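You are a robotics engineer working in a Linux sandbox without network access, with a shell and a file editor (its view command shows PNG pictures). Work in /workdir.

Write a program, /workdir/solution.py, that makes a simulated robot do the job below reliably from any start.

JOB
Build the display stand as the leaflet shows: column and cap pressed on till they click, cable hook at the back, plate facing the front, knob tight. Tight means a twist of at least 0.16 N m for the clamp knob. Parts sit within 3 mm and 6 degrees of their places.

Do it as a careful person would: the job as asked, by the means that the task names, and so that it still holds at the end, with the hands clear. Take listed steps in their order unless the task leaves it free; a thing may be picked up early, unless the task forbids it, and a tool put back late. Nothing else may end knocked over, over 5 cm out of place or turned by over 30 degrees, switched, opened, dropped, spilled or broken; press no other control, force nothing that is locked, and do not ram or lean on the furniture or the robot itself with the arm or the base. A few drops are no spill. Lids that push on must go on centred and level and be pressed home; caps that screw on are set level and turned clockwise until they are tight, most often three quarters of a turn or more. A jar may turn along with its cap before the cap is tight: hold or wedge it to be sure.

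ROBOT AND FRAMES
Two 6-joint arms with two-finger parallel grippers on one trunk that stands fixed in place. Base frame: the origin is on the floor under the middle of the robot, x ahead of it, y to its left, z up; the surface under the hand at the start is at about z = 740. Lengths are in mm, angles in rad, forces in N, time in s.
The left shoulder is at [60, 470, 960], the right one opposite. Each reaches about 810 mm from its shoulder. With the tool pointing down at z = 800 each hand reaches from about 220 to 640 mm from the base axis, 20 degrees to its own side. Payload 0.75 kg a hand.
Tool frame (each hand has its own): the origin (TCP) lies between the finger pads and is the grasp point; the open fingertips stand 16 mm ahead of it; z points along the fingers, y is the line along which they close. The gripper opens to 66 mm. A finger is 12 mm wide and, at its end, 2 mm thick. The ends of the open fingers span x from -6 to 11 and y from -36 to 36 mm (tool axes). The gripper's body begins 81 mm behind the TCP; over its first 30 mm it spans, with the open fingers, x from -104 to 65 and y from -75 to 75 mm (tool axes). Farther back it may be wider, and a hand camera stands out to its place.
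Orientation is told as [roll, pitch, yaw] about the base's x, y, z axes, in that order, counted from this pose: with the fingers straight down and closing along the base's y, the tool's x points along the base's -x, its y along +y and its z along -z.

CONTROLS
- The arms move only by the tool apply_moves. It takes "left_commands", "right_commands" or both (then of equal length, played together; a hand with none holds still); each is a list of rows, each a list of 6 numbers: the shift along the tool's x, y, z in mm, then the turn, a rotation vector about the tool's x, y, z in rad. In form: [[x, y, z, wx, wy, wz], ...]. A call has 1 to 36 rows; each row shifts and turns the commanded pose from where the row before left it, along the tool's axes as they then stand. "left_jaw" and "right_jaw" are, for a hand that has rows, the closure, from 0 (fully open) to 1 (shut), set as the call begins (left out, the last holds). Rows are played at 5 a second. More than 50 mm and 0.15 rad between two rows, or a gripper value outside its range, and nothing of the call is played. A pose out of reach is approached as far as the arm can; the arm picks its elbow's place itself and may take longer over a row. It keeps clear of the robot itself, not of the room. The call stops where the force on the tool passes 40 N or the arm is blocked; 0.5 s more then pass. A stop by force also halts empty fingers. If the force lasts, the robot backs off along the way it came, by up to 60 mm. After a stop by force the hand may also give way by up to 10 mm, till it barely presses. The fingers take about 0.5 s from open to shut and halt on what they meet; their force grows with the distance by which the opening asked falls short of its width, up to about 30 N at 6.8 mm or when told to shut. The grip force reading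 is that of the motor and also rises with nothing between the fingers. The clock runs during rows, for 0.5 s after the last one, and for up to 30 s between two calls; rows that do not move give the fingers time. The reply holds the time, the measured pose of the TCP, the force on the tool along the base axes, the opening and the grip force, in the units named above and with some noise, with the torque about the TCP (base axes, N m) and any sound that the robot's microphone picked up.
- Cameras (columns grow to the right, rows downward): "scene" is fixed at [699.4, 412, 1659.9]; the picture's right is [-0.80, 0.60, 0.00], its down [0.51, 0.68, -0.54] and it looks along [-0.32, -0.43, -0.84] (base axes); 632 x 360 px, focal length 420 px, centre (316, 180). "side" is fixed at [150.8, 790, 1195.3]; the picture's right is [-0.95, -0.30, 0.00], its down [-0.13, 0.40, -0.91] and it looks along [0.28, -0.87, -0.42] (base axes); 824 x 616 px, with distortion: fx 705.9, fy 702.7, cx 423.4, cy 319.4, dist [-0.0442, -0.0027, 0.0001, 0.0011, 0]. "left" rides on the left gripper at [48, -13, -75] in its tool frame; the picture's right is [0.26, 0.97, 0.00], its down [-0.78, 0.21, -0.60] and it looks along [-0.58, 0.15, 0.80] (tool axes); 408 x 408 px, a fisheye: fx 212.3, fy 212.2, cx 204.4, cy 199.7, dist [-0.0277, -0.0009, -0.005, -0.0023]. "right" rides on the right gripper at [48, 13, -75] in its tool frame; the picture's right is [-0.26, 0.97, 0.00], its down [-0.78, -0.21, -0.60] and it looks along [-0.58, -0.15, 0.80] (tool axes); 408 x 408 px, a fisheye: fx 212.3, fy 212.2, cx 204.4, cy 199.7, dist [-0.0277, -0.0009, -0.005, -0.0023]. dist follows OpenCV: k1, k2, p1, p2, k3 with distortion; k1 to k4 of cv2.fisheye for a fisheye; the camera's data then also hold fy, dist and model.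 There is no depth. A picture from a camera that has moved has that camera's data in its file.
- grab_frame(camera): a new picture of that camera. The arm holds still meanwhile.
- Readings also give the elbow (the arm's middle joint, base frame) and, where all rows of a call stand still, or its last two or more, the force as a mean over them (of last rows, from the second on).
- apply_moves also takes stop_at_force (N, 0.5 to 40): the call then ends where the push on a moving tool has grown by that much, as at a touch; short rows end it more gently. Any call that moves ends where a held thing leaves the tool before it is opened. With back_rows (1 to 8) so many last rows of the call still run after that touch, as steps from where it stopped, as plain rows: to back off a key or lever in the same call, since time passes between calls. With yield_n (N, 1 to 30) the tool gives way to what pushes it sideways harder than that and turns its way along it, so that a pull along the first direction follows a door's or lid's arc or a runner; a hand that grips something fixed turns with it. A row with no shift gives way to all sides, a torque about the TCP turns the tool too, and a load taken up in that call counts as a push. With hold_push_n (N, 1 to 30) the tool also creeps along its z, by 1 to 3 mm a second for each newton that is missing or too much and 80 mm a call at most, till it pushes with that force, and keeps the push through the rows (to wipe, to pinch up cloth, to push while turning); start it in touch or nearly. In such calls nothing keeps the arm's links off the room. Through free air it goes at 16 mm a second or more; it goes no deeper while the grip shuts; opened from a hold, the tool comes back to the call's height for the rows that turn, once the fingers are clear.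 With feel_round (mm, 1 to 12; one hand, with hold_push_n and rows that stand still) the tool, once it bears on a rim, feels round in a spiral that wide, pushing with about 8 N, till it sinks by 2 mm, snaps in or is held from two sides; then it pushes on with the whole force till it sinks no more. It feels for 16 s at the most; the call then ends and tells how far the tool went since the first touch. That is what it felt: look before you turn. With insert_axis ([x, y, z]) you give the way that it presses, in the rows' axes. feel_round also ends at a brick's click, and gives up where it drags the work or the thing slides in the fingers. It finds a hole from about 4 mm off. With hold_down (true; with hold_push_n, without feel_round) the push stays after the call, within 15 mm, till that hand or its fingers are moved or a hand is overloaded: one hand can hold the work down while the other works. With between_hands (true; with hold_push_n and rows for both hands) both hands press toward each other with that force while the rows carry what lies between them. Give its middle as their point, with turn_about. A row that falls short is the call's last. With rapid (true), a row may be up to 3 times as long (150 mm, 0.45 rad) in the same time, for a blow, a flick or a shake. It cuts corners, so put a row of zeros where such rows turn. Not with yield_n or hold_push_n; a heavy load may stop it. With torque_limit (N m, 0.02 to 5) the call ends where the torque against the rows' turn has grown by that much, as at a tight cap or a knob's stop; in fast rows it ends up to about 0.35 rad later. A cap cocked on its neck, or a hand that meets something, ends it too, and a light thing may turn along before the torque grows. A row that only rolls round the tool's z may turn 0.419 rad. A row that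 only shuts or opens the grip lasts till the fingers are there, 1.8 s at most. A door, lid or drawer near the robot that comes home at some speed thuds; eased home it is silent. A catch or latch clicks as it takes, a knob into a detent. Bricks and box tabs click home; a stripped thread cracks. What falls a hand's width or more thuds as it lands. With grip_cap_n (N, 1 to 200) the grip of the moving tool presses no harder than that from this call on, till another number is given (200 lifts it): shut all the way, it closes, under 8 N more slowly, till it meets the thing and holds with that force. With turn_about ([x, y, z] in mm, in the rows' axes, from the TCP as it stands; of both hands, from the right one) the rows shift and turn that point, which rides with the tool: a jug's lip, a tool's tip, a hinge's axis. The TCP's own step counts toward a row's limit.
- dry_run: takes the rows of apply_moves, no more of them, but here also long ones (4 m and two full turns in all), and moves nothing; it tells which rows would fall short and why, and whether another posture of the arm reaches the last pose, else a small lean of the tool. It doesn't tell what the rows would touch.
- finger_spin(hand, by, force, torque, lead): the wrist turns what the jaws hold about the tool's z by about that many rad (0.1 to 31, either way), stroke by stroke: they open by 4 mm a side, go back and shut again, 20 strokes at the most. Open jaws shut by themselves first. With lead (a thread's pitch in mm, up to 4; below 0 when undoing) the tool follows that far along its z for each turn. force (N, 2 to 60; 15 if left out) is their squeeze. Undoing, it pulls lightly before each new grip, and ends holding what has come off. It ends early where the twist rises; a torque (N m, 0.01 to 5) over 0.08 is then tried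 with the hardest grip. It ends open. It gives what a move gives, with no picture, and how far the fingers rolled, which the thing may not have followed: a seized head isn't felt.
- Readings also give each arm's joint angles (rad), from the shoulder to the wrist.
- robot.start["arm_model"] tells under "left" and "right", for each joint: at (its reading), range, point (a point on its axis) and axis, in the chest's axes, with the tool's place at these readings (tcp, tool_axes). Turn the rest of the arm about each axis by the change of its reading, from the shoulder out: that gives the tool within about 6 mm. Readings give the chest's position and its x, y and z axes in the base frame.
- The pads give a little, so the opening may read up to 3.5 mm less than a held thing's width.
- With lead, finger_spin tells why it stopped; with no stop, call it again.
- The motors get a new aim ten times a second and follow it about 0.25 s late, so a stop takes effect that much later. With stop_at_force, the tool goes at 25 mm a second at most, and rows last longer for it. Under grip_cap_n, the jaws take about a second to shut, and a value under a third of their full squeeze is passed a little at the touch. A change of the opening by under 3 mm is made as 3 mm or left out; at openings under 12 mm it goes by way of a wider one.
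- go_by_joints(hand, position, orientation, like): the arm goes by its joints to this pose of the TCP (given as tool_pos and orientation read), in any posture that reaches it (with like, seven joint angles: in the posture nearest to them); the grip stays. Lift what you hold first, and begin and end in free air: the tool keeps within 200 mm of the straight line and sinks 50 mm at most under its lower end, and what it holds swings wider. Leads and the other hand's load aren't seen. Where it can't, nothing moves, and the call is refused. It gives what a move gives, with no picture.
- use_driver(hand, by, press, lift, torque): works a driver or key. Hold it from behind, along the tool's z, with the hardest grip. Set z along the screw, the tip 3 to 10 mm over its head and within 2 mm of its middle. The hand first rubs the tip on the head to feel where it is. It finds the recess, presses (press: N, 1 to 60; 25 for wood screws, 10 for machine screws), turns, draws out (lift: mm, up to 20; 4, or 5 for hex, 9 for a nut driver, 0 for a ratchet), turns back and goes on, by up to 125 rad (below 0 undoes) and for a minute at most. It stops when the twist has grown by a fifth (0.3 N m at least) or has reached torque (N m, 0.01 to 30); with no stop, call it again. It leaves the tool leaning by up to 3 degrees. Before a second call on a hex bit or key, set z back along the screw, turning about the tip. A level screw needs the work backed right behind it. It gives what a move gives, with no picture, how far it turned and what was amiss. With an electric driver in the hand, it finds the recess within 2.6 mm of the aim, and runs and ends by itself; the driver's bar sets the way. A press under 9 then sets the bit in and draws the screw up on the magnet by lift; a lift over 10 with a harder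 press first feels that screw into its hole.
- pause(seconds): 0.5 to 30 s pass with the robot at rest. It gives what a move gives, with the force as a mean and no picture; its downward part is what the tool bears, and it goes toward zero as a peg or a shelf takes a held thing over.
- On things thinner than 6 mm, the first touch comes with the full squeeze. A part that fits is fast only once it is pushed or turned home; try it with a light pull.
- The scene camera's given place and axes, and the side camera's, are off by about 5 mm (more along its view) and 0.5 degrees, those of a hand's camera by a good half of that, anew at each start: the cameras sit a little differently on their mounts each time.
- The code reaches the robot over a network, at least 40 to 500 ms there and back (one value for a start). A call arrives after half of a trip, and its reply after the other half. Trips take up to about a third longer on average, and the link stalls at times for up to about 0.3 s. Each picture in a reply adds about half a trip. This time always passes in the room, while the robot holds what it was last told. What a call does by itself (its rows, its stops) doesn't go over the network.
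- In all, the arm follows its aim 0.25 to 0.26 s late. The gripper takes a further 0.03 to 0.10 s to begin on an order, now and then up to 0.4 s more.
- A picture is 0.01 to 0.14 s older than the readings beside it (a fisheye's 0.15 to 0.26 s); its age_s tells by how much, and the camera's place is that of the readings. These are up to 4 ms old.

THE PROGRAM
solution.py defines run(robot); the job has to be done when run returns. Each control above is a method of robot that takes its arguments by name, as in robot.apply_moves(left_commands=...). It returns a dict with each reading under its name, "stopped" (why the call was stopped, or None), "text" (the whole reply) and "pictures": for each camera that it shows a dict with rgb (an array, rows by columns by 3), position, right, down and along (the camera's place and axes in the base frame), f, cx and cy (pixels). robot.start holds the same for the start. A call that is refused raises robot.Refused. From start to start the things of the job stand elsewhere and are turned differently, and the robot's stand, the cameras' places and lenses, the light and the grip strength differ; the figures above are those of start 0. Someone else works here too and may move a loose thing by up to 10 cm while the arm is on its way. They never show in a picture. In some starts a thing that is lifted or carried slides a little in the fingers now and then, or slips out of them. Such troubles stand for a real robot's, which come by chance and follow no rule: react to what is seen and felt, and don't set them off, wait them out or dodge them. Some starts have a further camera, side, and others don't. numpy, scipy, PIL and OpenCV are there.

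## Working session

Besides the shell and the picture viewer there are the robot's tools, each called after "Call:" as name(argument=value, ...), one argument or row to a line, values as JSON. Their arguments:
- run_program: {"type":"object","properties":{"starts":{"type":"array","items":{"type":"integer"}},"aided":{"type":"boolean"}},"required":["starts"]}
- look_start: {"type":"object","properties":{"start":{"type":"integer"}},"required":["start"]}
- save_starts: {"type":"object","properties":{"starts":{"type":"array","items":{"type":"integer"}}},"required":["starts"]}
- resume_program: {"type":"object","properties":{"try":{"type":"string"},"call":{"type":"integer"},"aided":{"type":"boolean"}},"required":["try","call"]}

Start 0 reads:
t: 0.0
left_tool_pos: [318.0, 155.0, 1049.9]
left_orientation: [0.016, 0.014, -0.002]
left_force: [-1.0, 0.9, -0.8]
left_moment: [0.02, 0.0, 0.0]
left_width: 66.0
left_grasp_force: 0.1
left_joint angles: [0.885, 0.178, 0.0, 1.377, 0.002, 1.607, 0.881]
left_elbow: [131.0, 384.0, 1245.1]
right_tool_pos: [341.9, -83.4, 1028.5]
right_orientation: [-0.018, 0.016, 0.007]
right_force: [0.5, -0.1, -0.3]
right_moment: [0.01, -0.02, -0.02]
right_width: 66.0
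right_grasp_force: 0.0
right_joint angles: [0.939, 0.45, 0.0, 1.042, 0.002, 1.674, 0.932]
right_elbow: [168.9, -320.9, 1204.1]
chest position: [0.1, 0.1, 960.0]
chest axes: [[1.0, 0.0004, 0.0], [-0.0004, 1.0, 0.0], [0.0, 0.0, 1.0]]
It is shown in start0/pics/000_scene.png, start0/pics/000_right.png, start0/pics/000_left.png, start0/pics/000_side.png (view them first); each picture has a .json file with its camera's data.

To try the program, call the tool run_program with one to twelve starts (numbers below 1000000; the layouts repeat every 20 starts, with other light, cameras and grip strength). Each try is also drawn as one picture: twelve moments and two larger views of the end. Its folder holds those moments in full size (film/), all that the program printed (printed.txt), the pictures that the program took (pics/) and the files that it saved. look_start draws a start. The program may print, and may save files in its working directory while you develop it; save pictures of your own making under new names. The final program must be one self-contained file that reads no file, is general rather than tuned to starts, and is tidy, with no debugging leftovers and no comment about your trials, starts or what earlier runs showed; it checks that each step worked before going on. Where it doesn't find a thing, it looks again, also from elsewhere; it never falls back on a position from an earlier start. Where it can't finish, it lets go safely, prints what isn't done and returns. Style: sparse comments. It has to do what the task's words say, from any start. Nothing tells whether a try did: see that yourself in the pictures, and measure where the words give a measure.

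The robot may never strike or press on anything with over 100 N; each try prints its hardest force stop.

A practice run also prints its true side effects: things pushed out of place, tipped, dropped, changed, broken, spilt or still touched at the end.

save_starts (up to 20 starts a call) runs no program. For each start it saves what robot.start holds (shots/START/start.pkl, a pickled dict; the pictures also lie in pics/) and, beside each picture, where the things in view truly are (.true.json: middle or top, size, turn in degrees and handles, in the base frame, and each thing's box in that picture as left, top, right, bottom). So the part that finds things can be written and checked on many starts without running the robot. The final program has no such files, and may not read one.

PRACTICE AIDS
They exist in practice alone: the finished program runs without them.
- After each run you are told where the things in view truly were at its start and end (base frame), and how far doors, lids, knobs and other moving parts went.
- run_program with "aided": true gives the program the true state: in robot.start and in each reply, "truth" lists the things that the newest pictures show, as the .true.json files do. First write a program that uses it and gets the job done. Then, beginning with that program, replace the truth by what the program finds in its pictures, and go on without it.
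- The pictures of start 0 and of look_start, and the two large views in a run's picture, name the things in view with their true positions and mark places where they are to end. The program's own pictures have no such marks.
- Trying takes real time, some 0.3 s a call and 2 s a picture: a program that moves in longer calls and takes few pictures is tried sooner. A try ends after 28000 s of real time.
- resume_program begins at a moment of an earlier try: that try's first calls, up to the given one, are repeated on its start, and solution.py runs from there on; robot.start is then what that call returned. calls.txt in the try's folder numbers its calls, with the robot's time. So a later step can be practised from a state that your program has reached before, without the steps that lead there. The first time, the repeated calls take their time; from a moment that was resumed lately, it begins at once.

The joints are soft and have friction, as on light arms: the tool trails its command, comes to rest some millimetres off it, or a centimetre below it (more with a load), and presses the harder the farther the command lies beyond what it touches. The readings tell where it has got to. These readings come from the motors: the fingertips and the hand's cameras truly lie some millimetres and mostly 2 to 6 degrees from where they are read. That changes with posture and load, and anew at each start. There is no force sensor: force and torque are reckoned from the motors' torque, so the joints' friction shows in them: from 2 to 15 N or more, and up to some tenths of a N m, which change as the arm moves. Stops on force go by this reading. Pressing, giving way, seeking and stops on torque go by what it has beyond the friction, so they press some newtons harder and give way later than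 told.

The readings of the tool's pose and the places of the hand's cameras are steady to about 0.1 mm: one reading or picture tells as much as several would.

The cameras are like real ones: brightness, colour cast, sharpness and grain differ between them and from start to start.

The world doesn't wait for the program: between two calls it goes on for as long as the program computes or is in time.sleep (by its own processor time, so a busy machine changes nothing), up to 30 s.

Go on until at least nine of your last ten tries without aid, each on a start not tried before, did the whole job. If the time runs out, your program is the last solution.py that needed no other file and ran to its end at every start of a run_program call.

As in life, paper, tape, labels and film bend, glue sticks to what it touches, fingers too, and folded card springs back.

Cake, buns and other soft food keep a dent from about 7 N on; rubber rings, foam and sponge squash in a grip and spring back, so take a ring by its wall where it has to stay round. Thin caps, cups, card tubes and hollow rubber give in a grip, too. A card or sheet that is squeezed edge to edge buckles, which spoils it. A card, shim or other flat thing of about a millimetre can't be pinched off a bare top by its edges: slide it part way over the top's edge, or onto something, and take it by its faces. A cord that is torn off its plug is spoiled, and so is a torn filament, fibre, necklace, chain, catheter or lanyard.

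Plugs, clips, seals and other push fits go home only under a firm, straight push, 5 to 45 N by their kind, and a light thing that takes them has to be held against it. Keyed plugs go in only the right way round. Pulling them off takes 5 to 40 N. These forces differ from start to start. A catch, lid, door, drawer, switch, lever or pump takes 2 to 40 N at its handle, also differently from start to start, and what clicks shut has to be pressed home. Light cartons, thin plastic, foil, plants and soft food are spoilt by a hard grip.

```bash
cd /workdir; ls -laR . | head -60; cat start0/pics/*.json; nproc; free -g; python3 -c "import cv2, scipy, numpy; print(cv2.__version__, scipy.__version__, numpy.__version__)"; pip list 2>/dev/null
```

```text
.:
total 16
drwxr-xr-x  4 agent agent 4096 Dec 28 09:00 .
drwxr-xr-x 22 root  root  4096 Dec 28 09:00 ..
drwxr-xr-x  2 agent agent 4096 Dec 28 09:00 pics
drwxr-xr-x  3 agent agent 4096 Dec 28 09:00 start0

./pics:
total 8
drwxr-xr-x 2 agent agent 4096 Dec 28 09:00 .
drwxr-xr-x 4 agent agent 4096 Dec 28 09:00 ..

./start0:
total 12
drwxr-xr-x 3 agent agent 4096 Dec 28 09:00 .
drwxr-xr-x 4 agent agent 4096 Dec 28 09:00 ..
drwxr-xr-x 2 agent agent 4096 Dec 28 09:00 pics

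./start0/pics:
total 1540
drwxr-xr-x 2 agent agent   4096 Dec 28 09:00 .
drwxr-xr-x 3 agent agent   4096 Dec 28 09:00 ..
-rw-r--r-- 1 agent agent    272 Jan  1  1970 000_left.json
-rw-r--r-- 1 agent agent 263916 Jan  1  1970 000_left.png
-rw-r--r-- 1 agent agent    275 Jan  1  1970 000_right.json
-rw-r--r-- 1 agent agent 221187 Jan  1  1970 000_right.png
-rw-r--r-- 1 agent agent    195 Jan  1  1970 000_scene.json
-rw-r--r-- 1 agent agent 352420 Jan  1  1970 000_scene.png
-rw-r--r-- 1 agent agent    276 Jan  1  1970 000_side.json
-rw-r--r-- 1 agent agent 703645 Jan  1  1970 000_side.png
{"position": [270.7, 141.2, 1124.2], "right": [-0.2538, 0.9671, 0.0171], "down": [0.784, 0.1953, 0.5892], "along": [0.5665, 0.163, -0.8077], "f": 212.3, "cx": 204.4, "cy": 199.7, "fy": 212.2, "dist": [-0.0277, -0.0009, -0.005, -0.0023], "model": "fisheye", "age_s": 0.261}{"position": [294.5, -69.3, 1103.6], "right": [0.2494, 0.9682, -0.0223], "down": [0.7862, -0.189, 0.5884], "along": [0.5655, -0.1643, -0.8082], "f": 212.3, "cx": 204.4, "cy": 199.7, "fy": 212.2, "dist": [-0.0277, -0.0009, -0.005, -0.0023], "model": "fisheye", "age_s": 0.183}{"position": [699.4, 412.0, 1659.9], "right": [-0.8007, 0.5991, 0.0], "down": [0.506, 0.6763, -0.5353], "along": [-0.3207, -0.4286, -0.8447], "f": 419.5, "cx": 316.0, "cy": 180.0, "age_s": 0.044}{"position": [150.8, 790.0, 1195.3], "right": [-0.9528, -0.3036, 0.0], "down": [-0.1267, 0.3976, -0.9088], "along": [0.2759, -0.8659, -0.4173], "f": 705.9, "cx": 423.4, "cy": 319.4, "fy": 702.7, "dist": [-0.0442, -0.0027, 0.0001, 0.0011, 0], "model": "radial", "age_s": 0.026}2
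               total        used        free      shared  buff/cache   available
Mem:               3           0           3           0           0           3
Swap:              0           0           0
4.12.0 1.16.1 2.3.5
```

View /workdir/start0/pics/000_scene.png

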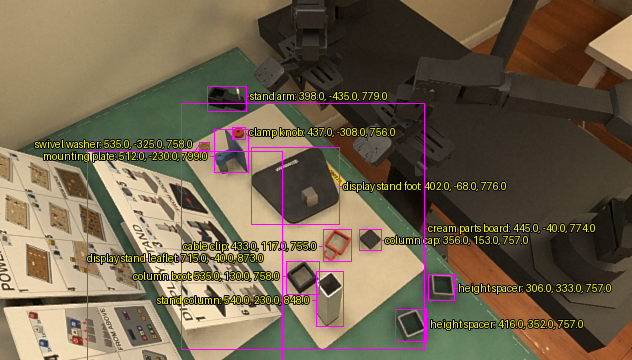

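View /workdir/start0/pics/000_side.png

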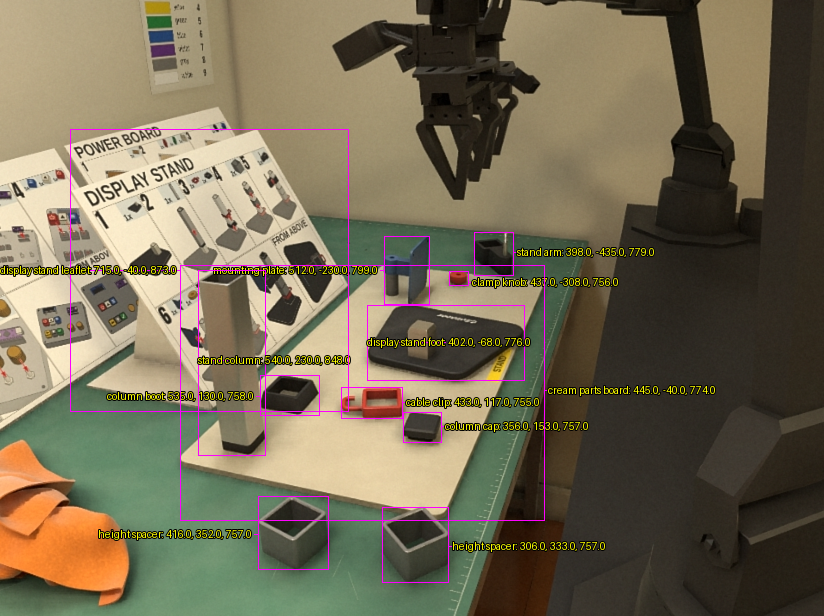

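View /workdir/start0/pics/000_left.png

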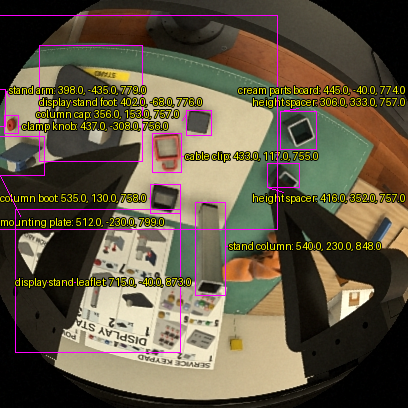

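View /workdir/start0/pics/000_right.png

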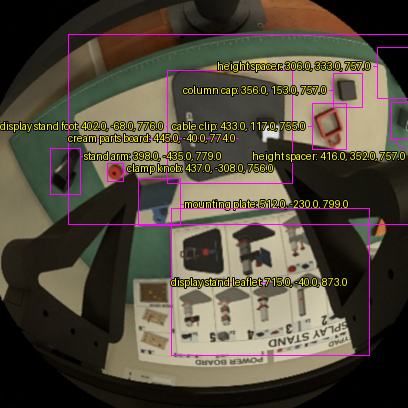

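Call:
save_starts(
  starts=[0,1,2,3,4,5,6,7,8,9,10,11,12,13,14,15,16,17,18,19],
)

```text
shots/0: start.pkl, pics/000_scene.true.json, pics/000_right.true.json, pics/000_left.true.json, pics/000_side.true.json
shots/1: start.pkl, pics/000_scene.true.json, pics/000_right.true.json, pics/000_left.true.json, pics/000_side.true.json
shots/2: start.pkl, pics/000_scene.true.json, pics/000_right.true.json, pics/000_left.true.json, pics/000_side.true.json
shots/3: start.pkl, pics/000_scene.true.json, pics/000_right.true.json, pics/000_left.true.json, pics/000_side.true.json
shots/4: start.pkl, pics/000_scene.true.json, pics/000_right.true.json, pics/000_left.true.json, pics/000_side.true.json
shots/5: start.pkl, pics/000_scene.true.json, pics/000_right.true.json, pics/000_left.true.json, pics/000_side.true.json
shots/6: start.pkl, pics/000_scene.true.json, pics/000_right.true.json, pics/000_left.true.json, pics/000_side.true.json
shots/7: start.pkl, pics/000_scene.true.json, pics/000_right.true.json, pics/000_left.true.json, pics/000_side.true.json
shots/8: start.pkl, pics/000_scene.true.json, pics/000_right.true.json, pics/000_left.true.json, pics/000_side.true.json
shots/9: start.pkl, pics/000_scene.true.json, pics/000_right.true.json, pics/000_left.true.json, pics/000_side.true.json
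shots/10: start.pkl, pics/000_scene.true.json, pics/000_right.true.json, pics/000_left.true.json, pics/000_side.true.json
shots/11: start.pkl, pics/000_scene.true.json, pics/000_right.true.json, pics/000_left.true.json, pics/000_side.true.json
shots/12: start.pkl, pics/000_scene.true.json, pics/000_right.true.json, pics/000_left.true.json, pics/000_side.true.json
shots/13: start.pkl, pics/000_scene.true.json, pics/000_right.true.json, pics/000_left.true.json, pics/000_side.true.json
shots/14: start.pkl, pics/000_scene.true.json, pics/000_right.true.json, pics/000_left.true.json, pics/000_side.true.json
shots/15: start.pkl, pics/000_scene.true.json, pics/000_right.true.json, pics/000_left.true.json, pics/000_side.true.json
shots/16: start.pkl, pics/000_scene.true.json, pics/000_right.true.json, pics/000_left.true.json, pics/000_side.true.json
shots/17: start.pkl, pics/000_scene.true.json, pics/000_right.true.json, pics/000_left.true.json, pics/000_side.true.json
shots/18: start.pkl, pics/000_scene.true.json, pics/000_right.true.json, pics/000_left.true.json, pics/000_side.true.json
shots/19: start.pkl, pics/000_scene.true.json, pics/000_right.true.json, pics/000_left.true.json, pics/000_side.true.json
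```

```bash
cd /workdir; ls shots/0 shots/0/pics; cat shots/0/pics/000_scene.true.json; echo; python3 -c "
import pickle
d=pickle.load(open('shots/0/start.pkl','rb'))
for k,v in d.items():
    if k=='pictures':
        for c,p in v.items():
            print(c,{kk:(vv if kk!='rgb' else vv.shape) for kk,vv in p.items()})
    else: print(k,repr(v))
"
```

```text
shots/0:
pics
start.pkl

shots/0/pics:
000_left.json
000_left.png
000_left.true.json
000_right.json
000_right.png
000_right.true.json
000_scene.json
000_scene.png
000_scene.true.json
000_side.json
000_side.png
000_side.true.json
{"time_s": 0.0, "things": [{"name": "display stand foot", "centre": [402.0, -68.0, 776.0], "size": [207.0, 180.0, 56.0], "yaw": -7.0, "tilt": 0, "foot_top_z": [748.0, 804.0], "box": [251, 147, 339, 224]}, {"name": "column boot", "centre": [535.0, 130.0, 758.0], "size": [56.0, 56.0, 20.0], "yaw": -90.0, "tilt": 0, "foot_top_z": [748.0, 768.0], "box": [286, 261, 319, 294]}, {"name": "cable clip", "centre": [433.0, 117.0, 755.0], "size": [47.0, 75.0, 14.0], "yaw": -69.0, "tilt": 0, "foot_top_z": [748.0, 762.0], "box": [323, 229, 351, 261]}, {"name": "height spacer", "centre": [416.0, 352.0, 757.0], "size": [45.0, 45.0, 35.0], "yaw": 164.0, "tilt": 0, "foot_top_z": [740.0, 775.0], "box": [395, 309, 426, 341]}, {"name": "height spacer", "centre": [306.0, 333.0, 757.0], "size": [45.0, 45.0, 35.0], "yaw": -41.0, "tilt": 0, "foot_top_z": [740.0, 775.0], "box": [428, 274, 454, 300]}, {"name": "stand arm", "centre": [398.0, -435.0, 779.0], "size": [49.0, 108.0, 79.0], "yaw": -146.0, "tilt": 0, "foot_top_z": [740.0, 819.0], "box": [207, 86, 246, 111]}, {"name": "swivel washer", "centre": [535.0, -325.0, 758.0], "size": [26.0, 26.0, 5.0], "yaw": -90.0, "tilt": 0, "foot_top_z": [756.0, 761.0], "box":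 [199, 142, 209, 150]}, {"name": "mounting plate", "centre": [512.0, -230.0, 799.0], "size": [92.0, 61.0, 92.0], "yaw": -90.0, "tilt": 3, "foot_top_z": [751.0, 846.0], "box": [214, 129, 248, 172]}, {"name": "stand column", "centre": [540.0, 230.0, 848.0], "size": [36.0, 36.0, 200.0], "yaw": -90.0, "tilt": 0, "foot_top_z": [748.0, 948.0], "box": [316, 271, 343, 326]}, {"name": "clamp knob", "centre": [437.0, -308.0, 756.0], "size": [32.0, 32.0, 17.0], "yaw": 61.0, "tilt": 0, "foot_top_z": [748.0, 765.0], "box": [232, 127, 245, 139]}, {"name": "column cap", "centre": [356.0, 153.0, 757.0], "size": [37.0, 37.0, 18.0], "yaw": 5.0, "tilt": 0, "foot_top_z": [748.0, 766.0], "box": [359, 229, 381, 250]}, {"name": "cream parts board", "centre": [445.0, -40.0, 774.0], "size": [640.0, 300.0, 68.0], "yaw": -90.0, "tilt": 0, "foot_top_z": [740.0, 808.0], "box": [181, 103, 424, 349]}, {"name": "display stand leaflet", "centre": [715.0, -40.0, 873.0], "size": [420.0, 193.0, 265.0], "yaw": -90.0, "tilt": 0, "foot_top_z": [740.0, 1005.0], "box": [87, 151, 282, 360]}]}
stopped None
text 't: 0.0\nleft_tool_pos: [318.0, 155.0, 1049.9]\nleft_orientation: [0.016, 0.014, -0.002]\nleft_force: [-1.0, 0.9, -0.8]\nleft_moment: [0.02, 0.0, 0.0]\nleft_width: 66.0\nleft_grasp_force: 0.1\nleft_joint angles: [0.885, 0.178, 0.0, 1.377, 0.002, 1.607, 0.881]\nleft_elbow: [131.0, 384.0, 1245.1]\nright_tool_pos: [341.9, -83.4, 1028.5]\nright_orientation: [-0.018, 0.016, 0.007]\nright_force: [0.5, -0.1, -0.3]\nright_moment: [0.01, -0.02, -0.02]\nright_width: 66.0\nright_grasp_force: 0.0\nright_joint angles: [0.939, 0.45, 0.0, 1.042, 0.002, 1.674, 0.932]\nright_elbow: [168.9, -320.9, 1204.1]\nchest position: [0.1, 0.1, 960.0]\nchest axes: [[1.0, 0.0004, 0.0], [-0.0004, 1.0, 0.0], [0.0, 0.0, 1.0]]'
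t 0.0
left_tool_pos [318.0, 155.0, 1049.9]
left_orientation [0.016, 0.014, -0.002]
left_force [-1.0, 0.9, -0.8]
left_moment [0.02, 0.0, 0.0]
left_width 66.0
left_grasp_force 0.1
left_joint angles [0.885, 0.178, 0.0, 1.377, 0.002, 1.607, 0.881]
left_elbow [131.0, 384.0, 1245.1]
right_tool_pos [341.9, -83.4, 1028.5]
right_orientation [-0.018, 0.016, 0.007]
right_force [0.5, -0.1, -0.3]
right_moment [0.01, -0.02, -0.02]
right_width 66.0
right_grasp_force 0.0
right_joint angles [0.939, 0.45, 0.0, 1.042, 0.002, 1.674, 0.932]
right_elbow [168.9, -320.9, 1204.1]
chest position [0.1, 0.1, 960.0]
chest axes [[1.0, 0.0004, 0.0], [-0.0004, 1.0, 0.0], [0.0, 0.0, 1.0]]
scene {'position': array([ 699.4,  412. , 1659.9]), 'right': array([-0.8007,  0.5991,  0.    ]), 'down': array([ 0.506 ,  0.6763, -0.5353]), 'along': array([-0.3207, -0.4286, -0.8447]), 'f': 419.5, 'cx': 316.0, 'cy': 180.0, 'age_s': 0.044, 'rgb': (360, 632, 3)}
right {'position': array([ 294.5,  -69.3, 1103.6]), 'right': array([ 0.2494,  0.9682, -0.0223]), 'down': array([ 0.7862, -0.189 ,  0.5884]), 'along': array([ 0.5655, -0.1643, -0.8082]), 'f': 212.3, 'cx': 204.4, 'cy': 199.7, 'fy': 212.2, 'dist': array([-0.0277, -0.0009, -0.005 , -0.0023]), 'model': 'fisheye', 'age_s': 0.183, 'rgb': (408, 408, 3)}
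left {'position': array([ 270.7,  141.2, 1124.2]), 'right': array([-0.2538,  0.9671,  0.0171]), 'down': array([0.784 , 0.1953, 0.5892]), 'along': array([ 0.5665,  0.163 , -0.8077]), 'f': 212.3, 'cx': 204.4, 'cy': 199.7, 'fy': 212.2, 'dist': array([-0.0277, -0.0009, -0.005 , -0.0023]), 'model': 'fisheye', 'age_s': 0.261, 'rgb': (408, 408, 3)}
side {'position': array([ 150.8,  790. , 1195.3]), 'right': array([-0.9528, -0.3036,  0.    ]), 'down': array([-0.1267,  0.3976, -0.9088]), 'along': array([ 0.2759, -0.8659, -0.4173]), 'f': 705.9, 'cx': 423.4, 'cy': 319.4, 'fy': 702.7, 'dist': array([-0.0442, -0.0027,  0.0001,  0.0011,  0.    ]), 'model': 'radial', 'age_s': 0.026, 'rgb': (616, 824, 3)}
arm_model {'left': {'at': [0.88418, 0.17733, 0.00017, 1.37776, 0.00105, 1.60727, 0.88069], 'range': [[-3.05433, 3.05433], [-1.81514, 1.22173], [0.0, 0.0], [0.03491, 3.10669], [-3.05433, 3.05433], [-1.8326, 2.19911], [-3.05433, 3.05433]], 'point': [[60.0, 470.0, -48.1], [60.0, 470.0, 0.0], [60.0, 470.0, 0.0], [130.7, 383.8, 284.8], [257.5, 229.1, 288.0], [320.9, 151.8, 289.5], [319.4, 153.4, 184.8]], 'axis': [[0.0, 0.0, -1.0], [0.7734, 0.6339, 0.0], [0.0, 0.0, 0.0], [0.7734, 0.6339, 0.0], [-0.6339, 0.7733, -0.0158], [0.7734, 0.6339, -0.001], [0.0139, -0.0154, 0.9998]], 'slides': [False, False, False, False, False, False, False], 'tcp': [318.2, 154.8, 89.8], 'tool_axes': [[-0.9999, 0.0026, 0.0131], [0.0028, 0.9999, 0.0154], [-0.0131, 0.0154, -0.9998]]}, 'right': {'at': [0.93969, 0.44995, 0.0, 1.04144, 0.00192, 1.67447, 0.93288], 'range': [[-3.05433, 3.05433], [-1.81514, 1.22173], [0.0, 0.0], [0.03491, 3.10669], [-3.05433, 3.05433], [-1.8326, 2.19911], [-3.05433, 3.05433]], 'point': [[60.0, -470.0, -48.0], [60.0, -470.0, 0.0], [60.0, -470.0, 0.0], [168.6, -321.4, 244.3], [286.3, -160.4, 260.1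], [345.1, -79.9, 268.1], [343.4, -81.8, 163.4]], 'axis': [[0.0, 0.0, 1.0], [-0.8074, 0.59, 0.0], [0.0, 0.0, 0.0], [-0.8074, 0.59, 0.0], [0.5882, 0.8048, 0.0794], [-0.8075, 0.5899, 0.0019], [-0.0158, -0.0184, -0.9997]], 'slides': [False, False, False, False, False, False, False], 'tcp': [342.0, -83.6, 68.4], 'tool_axes': [[-0.9999, -0.0061, 0.0151], [-0.0064, 0.9998, -0.0183], [-0.015, -0.0184, -0.9997]]}}
```

View /workdir/shots/0/pics/000_side.png

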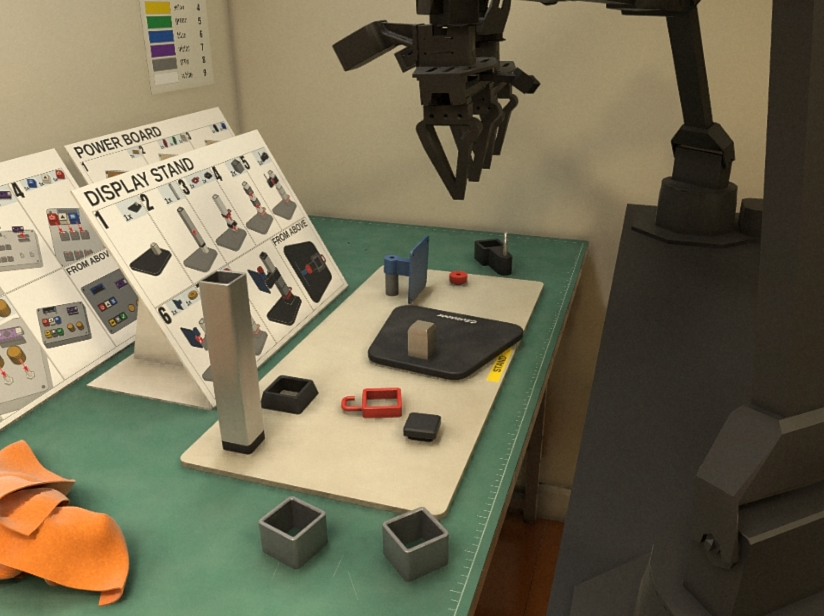

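```bash
cd /workdir; cat > truth.py <<'EOF'
import json,glob,pickle
def truth(s):
    out=[]
    for f in sorted(glob.glob(f'shots/{s}/pics/*.true.json')):
        for t in json.load(open(f))['things']:
            if not any(o['name']==t['name'] and o['centre']==t['centre'] for o in out): out.append(t)
    return out
if __name__=='__main__':
    for s in range(20):
        d=pickle.load(open(f'shots/{s}/start.pkl','rb'))
        print('==',s,list(d['pictures']),d['left_tool_pos'],d['right_tool_pos'],d['chest position'],d['chest axes'][0])
        for t in sorted(truth(s),key=lambda t:t['name']):
            print('   ',t['name'].ljust(24),t['centre'],t['size'],t['yaw'],t['tilt'],t['foot_top_z'],{k:v for k,v in t.items() if k not in('name','centre','size','yaw','tilt','foot_top_z','box')})
EOF
python3 truth.py | sed 's/\.0//g; s/{}//' | head -150
python3 -c "
from PIL import Image
for k in range(2):
    W=Image.new('RGB',(632*3,360*4))
    for i in range(10):
        W.paste(Image.open(f'shots/{k*10+i}/pics/000_scene.png'),((i%3)*632,(i//3)*360))
    W.save(f'pics/scenes{k}.png')
"
```

```text
== 0 ['scene', 'right', 'left', 'side'] [318, 155, 1049.9] [341.9, -83.4, 1028.5] [0.1, 0.1, 960] [1, 0004, 0]
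    cable clip               [433, 117, 755] [47, 75, 14] -69 0 [748, 762] 
    clamp knob               [437, -308, 756] [32, 32, 17] 61 0 [748, 765] 
    column boot              [535, 130, 758] [56, 56, 20] -90 0 [748, 768] 
    column cap               [356, 153, 757] [37, 37, 18] 5 0 [748, 766] 
    cream parts board        [445, -40, 774] [640, 300, 68] -90 0 [740, 808] 
    display stand foot       [402, -68, 776] [207, 180, 56] -7 0 [748, 804] 
    display stand leaflet    [715, -40, 873] [420, 193, 265] -90 0 [740, 1005] 
    height spacer            [416, 352, 757] [45, 45, 35] 164 0 [740, 775] 
    height spacer            [306, 333, 757] [45, 45, 35] -41 0 [740, 775] 
    mounting plate           [512, -230, 799] [92, 61, 92] -90 3 [751, 846] 
    stand arm                [398, -435, 779] [49, 108, 79] -146 0 [740, 819] 
    stand column             [540, 230, 848] [36, 36, 200] -90 0 [748, 948] 
    swivel washer            [535, -325, 758] [26, 26, 5] -90 0 [756, 761] 
== 1 ['scene', 'right', 'left', 'side'] [260.5, 128, 1086.3] [269.7, -103.9, 1059.9] [-0.1, 0.2, 959.8] [1, 0, 0]
    cable clip               [419, 148, 755] [47, 75, 14] -154 0 [748, 762] 
    clamp knob               [444, -345, 756] [32, 32, 17] -176 0 [748, 765] 
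    column boot              [573, 154, 758] [56, 56, 20] 176 0 [748, 768] 
    column cap               [345, 130, 757] [37, 37, 18] -90 0 [748, 766] 
    cream parts board        [445, -40, 774] [640, 300, 68] -90 0 [740, 808] 
    display stand foot       [402, -36, 776] [207, 180, 56] 159 0 [748, 804] 
    height spacer            [398, 343, 757] [45, 45, 35] -59 0 [740, 775] 
    height spacer            [283, 275, 763] [45, 45, 35] -68 10 [740, 785] 
    mounting plate           [512, -230, 799] [92, 61, 92] -90 3 [751, 846] 
    stand arm                [337, -371, 786] [49, 108, 79] 28 8 [739, 834] 
    stand column             [540, 230, 848] [36, 36, 200] -90 0 [748, 948] 
    swivel washer            [535, -325, 758] [26, 26, 5] -90 0 [756, 761] 
== 2 ['scene', 'right', 'left', 'side'] [341.8, 88.1, 1000.4] [403.2, -264.2, 1006.5] [-0.2, 0, 960] [1, 0, 0]
    cable clip               [283, -87, 752] [47, 75, 14] 151 13 [737, 768] 
    clamp knob               [455, -425, 756] [32, 32, 17] -90 0 [748, 765] 
    column boot              [535, 30, 758] [56, 56, 20] -90 0 [748, 768] 
    column cap               [388, 56, 757] [37, 37, 18] 100 0 [748, 766] 
    cream parts board        [445, -140, 774] [640, 300, 68] -90 0 [740, 808] 
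    display stand foot       [445, -140, 776] [207, 180, 56] -90 0 [748, 804] 
    display stand leaflet    [715, -140, 873] [420, 193, 265] -90 0 [740, 1005] 
    height spacer            [392, 251, 757] [45, 45, 35] -73 0 [740, 775] 
    height spacer            [293, 194, 762] [45, 45, 35] 73 9 [740, 785] 
    mounting plate           [512, -330, 799] [92, 61, 92] -90 3 [751, 846] 
    stand arm                [383, -373, 787] [49, 108, 79] 167 0 [748, 827] 
    stand column             [551, 108, 766] [36, 36, 200] -6 90 [748, 784] 
    swivel washer            [535, -425, 758] [26, 26, 5] -90 0 [756, 761] 
== 3 ['scene', 'right', 'left', 'side'] [305.1, 179.3, 1066.3] [343, -78.2, 961.2] [-0.1, 0, 959.9] [1, 0, 0]
    cable clip               [437, 148, 755] [47, 75, 14] -81 0 [748, 762] 
    clamp knob               [447, -293, 756] [32, 32, 17] 14 0 [748, 765] 
    column boot              [540, 102, 758] [56, 56, 20] 171 0 [748, 768] 
    column cap               [332, 137, 757] [37, 37, 18] -19 0 [748, 766] 
    cream parts board        [445, -40, 774] [640, 300, 68] -90 0 [740, 808] 
    display stand foot       [413, -63, 776] [207, 180, 56] -171 0 [748, 804] 
    display stand leaflet    [719, -49, 873] [420, 193, 265] -90 0 [740, 1005] 
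    height spacer            [289, 279, 763] [45, 45, 35] -97 10 [740, 785] 
    height spacer            [431, 270, 765] [45, 45, 35] 49 0 [748, 783] 
    mounting plate           [512, -230, 799] [92, 61, 92] -90 3 [751, 846] 
    stand arm                [378, -419, 779] [49, 108, 79] 86 0 [740, 819] 
    stand column             [526, 247, 766] [36, 36, 200] 155 90 [748, 784] 
    swivel washer            [535, -325, 758] [26, 26, 5] -90 0 [756, 761] 
== 4 ['scene', 'right', 'left', 'side'] [339.2, 245.2, 1102.1] [335.7, -108.1, 981] [0.1, -0, 960] [1, 0004, 0]
    cable clip               [439, 130, 755] [47, 75, 14] -90 0 [748, 762] 
    clamp knob               [455, -325, 756] [32, 32, 17] -90 0 [748, 765] 
    column boot              [549, 146, 758] [56, 56, 20] 123 0 [748, 768] 
    column cap               [345, 130, 757] [37, 37, 18] -90 0 [748, 766] 
    cream parts board        [445, -40, 774] [640, 300, 68] -90 0 [740, 808] 
    display stand foot       [395, -11, 776] [207, 180, 56] -174 0 [748, 804] 
    display stand leaflet    [715, -37, 873] [420, 193, 265] -90 0 [740, 1005] 
    height spacer            [429, 288, 764] [45, 45, 35] 43 13 [740, 788] 
    height spacer            [308, 221, 765] [45, 45, 35] -76 0 [748, 783] 
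    mounting plate           [512, -230, 799] [92, 61, 92] -90 3 [751, 846] 
    stand arm                [333, -314, 787] [49, 108, 79] 67 0 [748, 827] 
    stand column             [540, 230, 848] [36, 36, 200] -90 0 [748, 948] 
    swivel washer            [535, -325, 758] [26, 26, 5] -90 0 [756, 761] 
== 5 ['scene', 'right', 'left', 'side'] [311.3, 168.8, 1085.5] [330.3, -123.9, 1022.9] [-0.1, 0, 960] [1, 0, 0]
    cable clip               [296, 25, 756] [47, 75, 14] -25 14 [740, 771] 
    clamp knob               [448, -313, 756] [32, 32, 17] -91 0 [748, 765] 
    column boot              [300, -64, 758] [56, 56, 20] 93 0 [748, 768] 
    column cap               [355, 167, 757] [37, 37, 18] -133 0 [748, 766] 
    cream parts board        [443, -28, 774] [640, 300, 68] -91 0 [740, 808] 
    display stand foot       [477, -10, 776] [207, 180, 56] 116 0 [748, 804] 
    display stand leaflet    [715, -40, 873] [420, 193, 265] -90 0 [740, 1005] 
    height spacer            [432, 288, 765] [45, 45, 35] -109 0 [748, 783] 
    height spacer            [342, 289, 765] [45, 45, 35] -34 0 [748, 783] 
    mounting plate           [507, -219, 799] [92, 61, 92] -91 3 [751, 846] 
    stand arm                [351, -361, 786] [49, 108, 79] -124 8 [740, 832] 
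    stand column             [556, 210, 766] [36, 36, 200] 4 90 [748, 784] 
    swivel washer            [528, -315, 758] [26, 26, 5] -91 0 [756, 761] 
== 6 ['scene', 'right', 'left', 'side'] [370.6, 192.5, 1024.7] [342.9, -79.1, 979.7] [-0, -0, 960] [1, 0, 0]
    cable clip               [451, 174, 755] [47, 75, 14] -164 0 [748, 762] 
    clamp knob               [460, -316, 756] [32, 32, 17] -23 0 [748, 765] 
    column boot              [535, 130, 758] [56, 56, 20] -90 0 [748, 768] 
    column cap               [355, 128, 757] [37, 37, 18] -63 0 [748, 766] 
    cream parts board        [445, -40, 774] [640, 300, 68] -90 0 [740, 808] 
    display stand foot       [396, -38, 776] [207, 180, 56] -19 0 [748, 804] 
    display stand leaflet    [717, -106, 873] [420, 193, 265] -90 0 [740, 1005] 
    height spacer            [360, 217, 765] [45, 45, 35] -84 0 [748, 783] 
    height spacer            [337, 291, 763] [45, 45, 35] -18 13 [740, 787] 
    mounting plate           [512, -230, 799] [92, 61, 92] -90 3 [751, 846] Traceback (most recent call last):
  File "/workdir/truth.py", line 13, in <module>
    print('   ',t['name'].ljust(24),t['centre'],t['size'],t['yaw'],t['tilt'],t['foot_top_z'],{k:v for k,v in t.items() if k not in('name','centre','size','yaw','tilt','foot_top_z','box')})
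                                                ~^^^^^^^^
KeyError: 'size'
```

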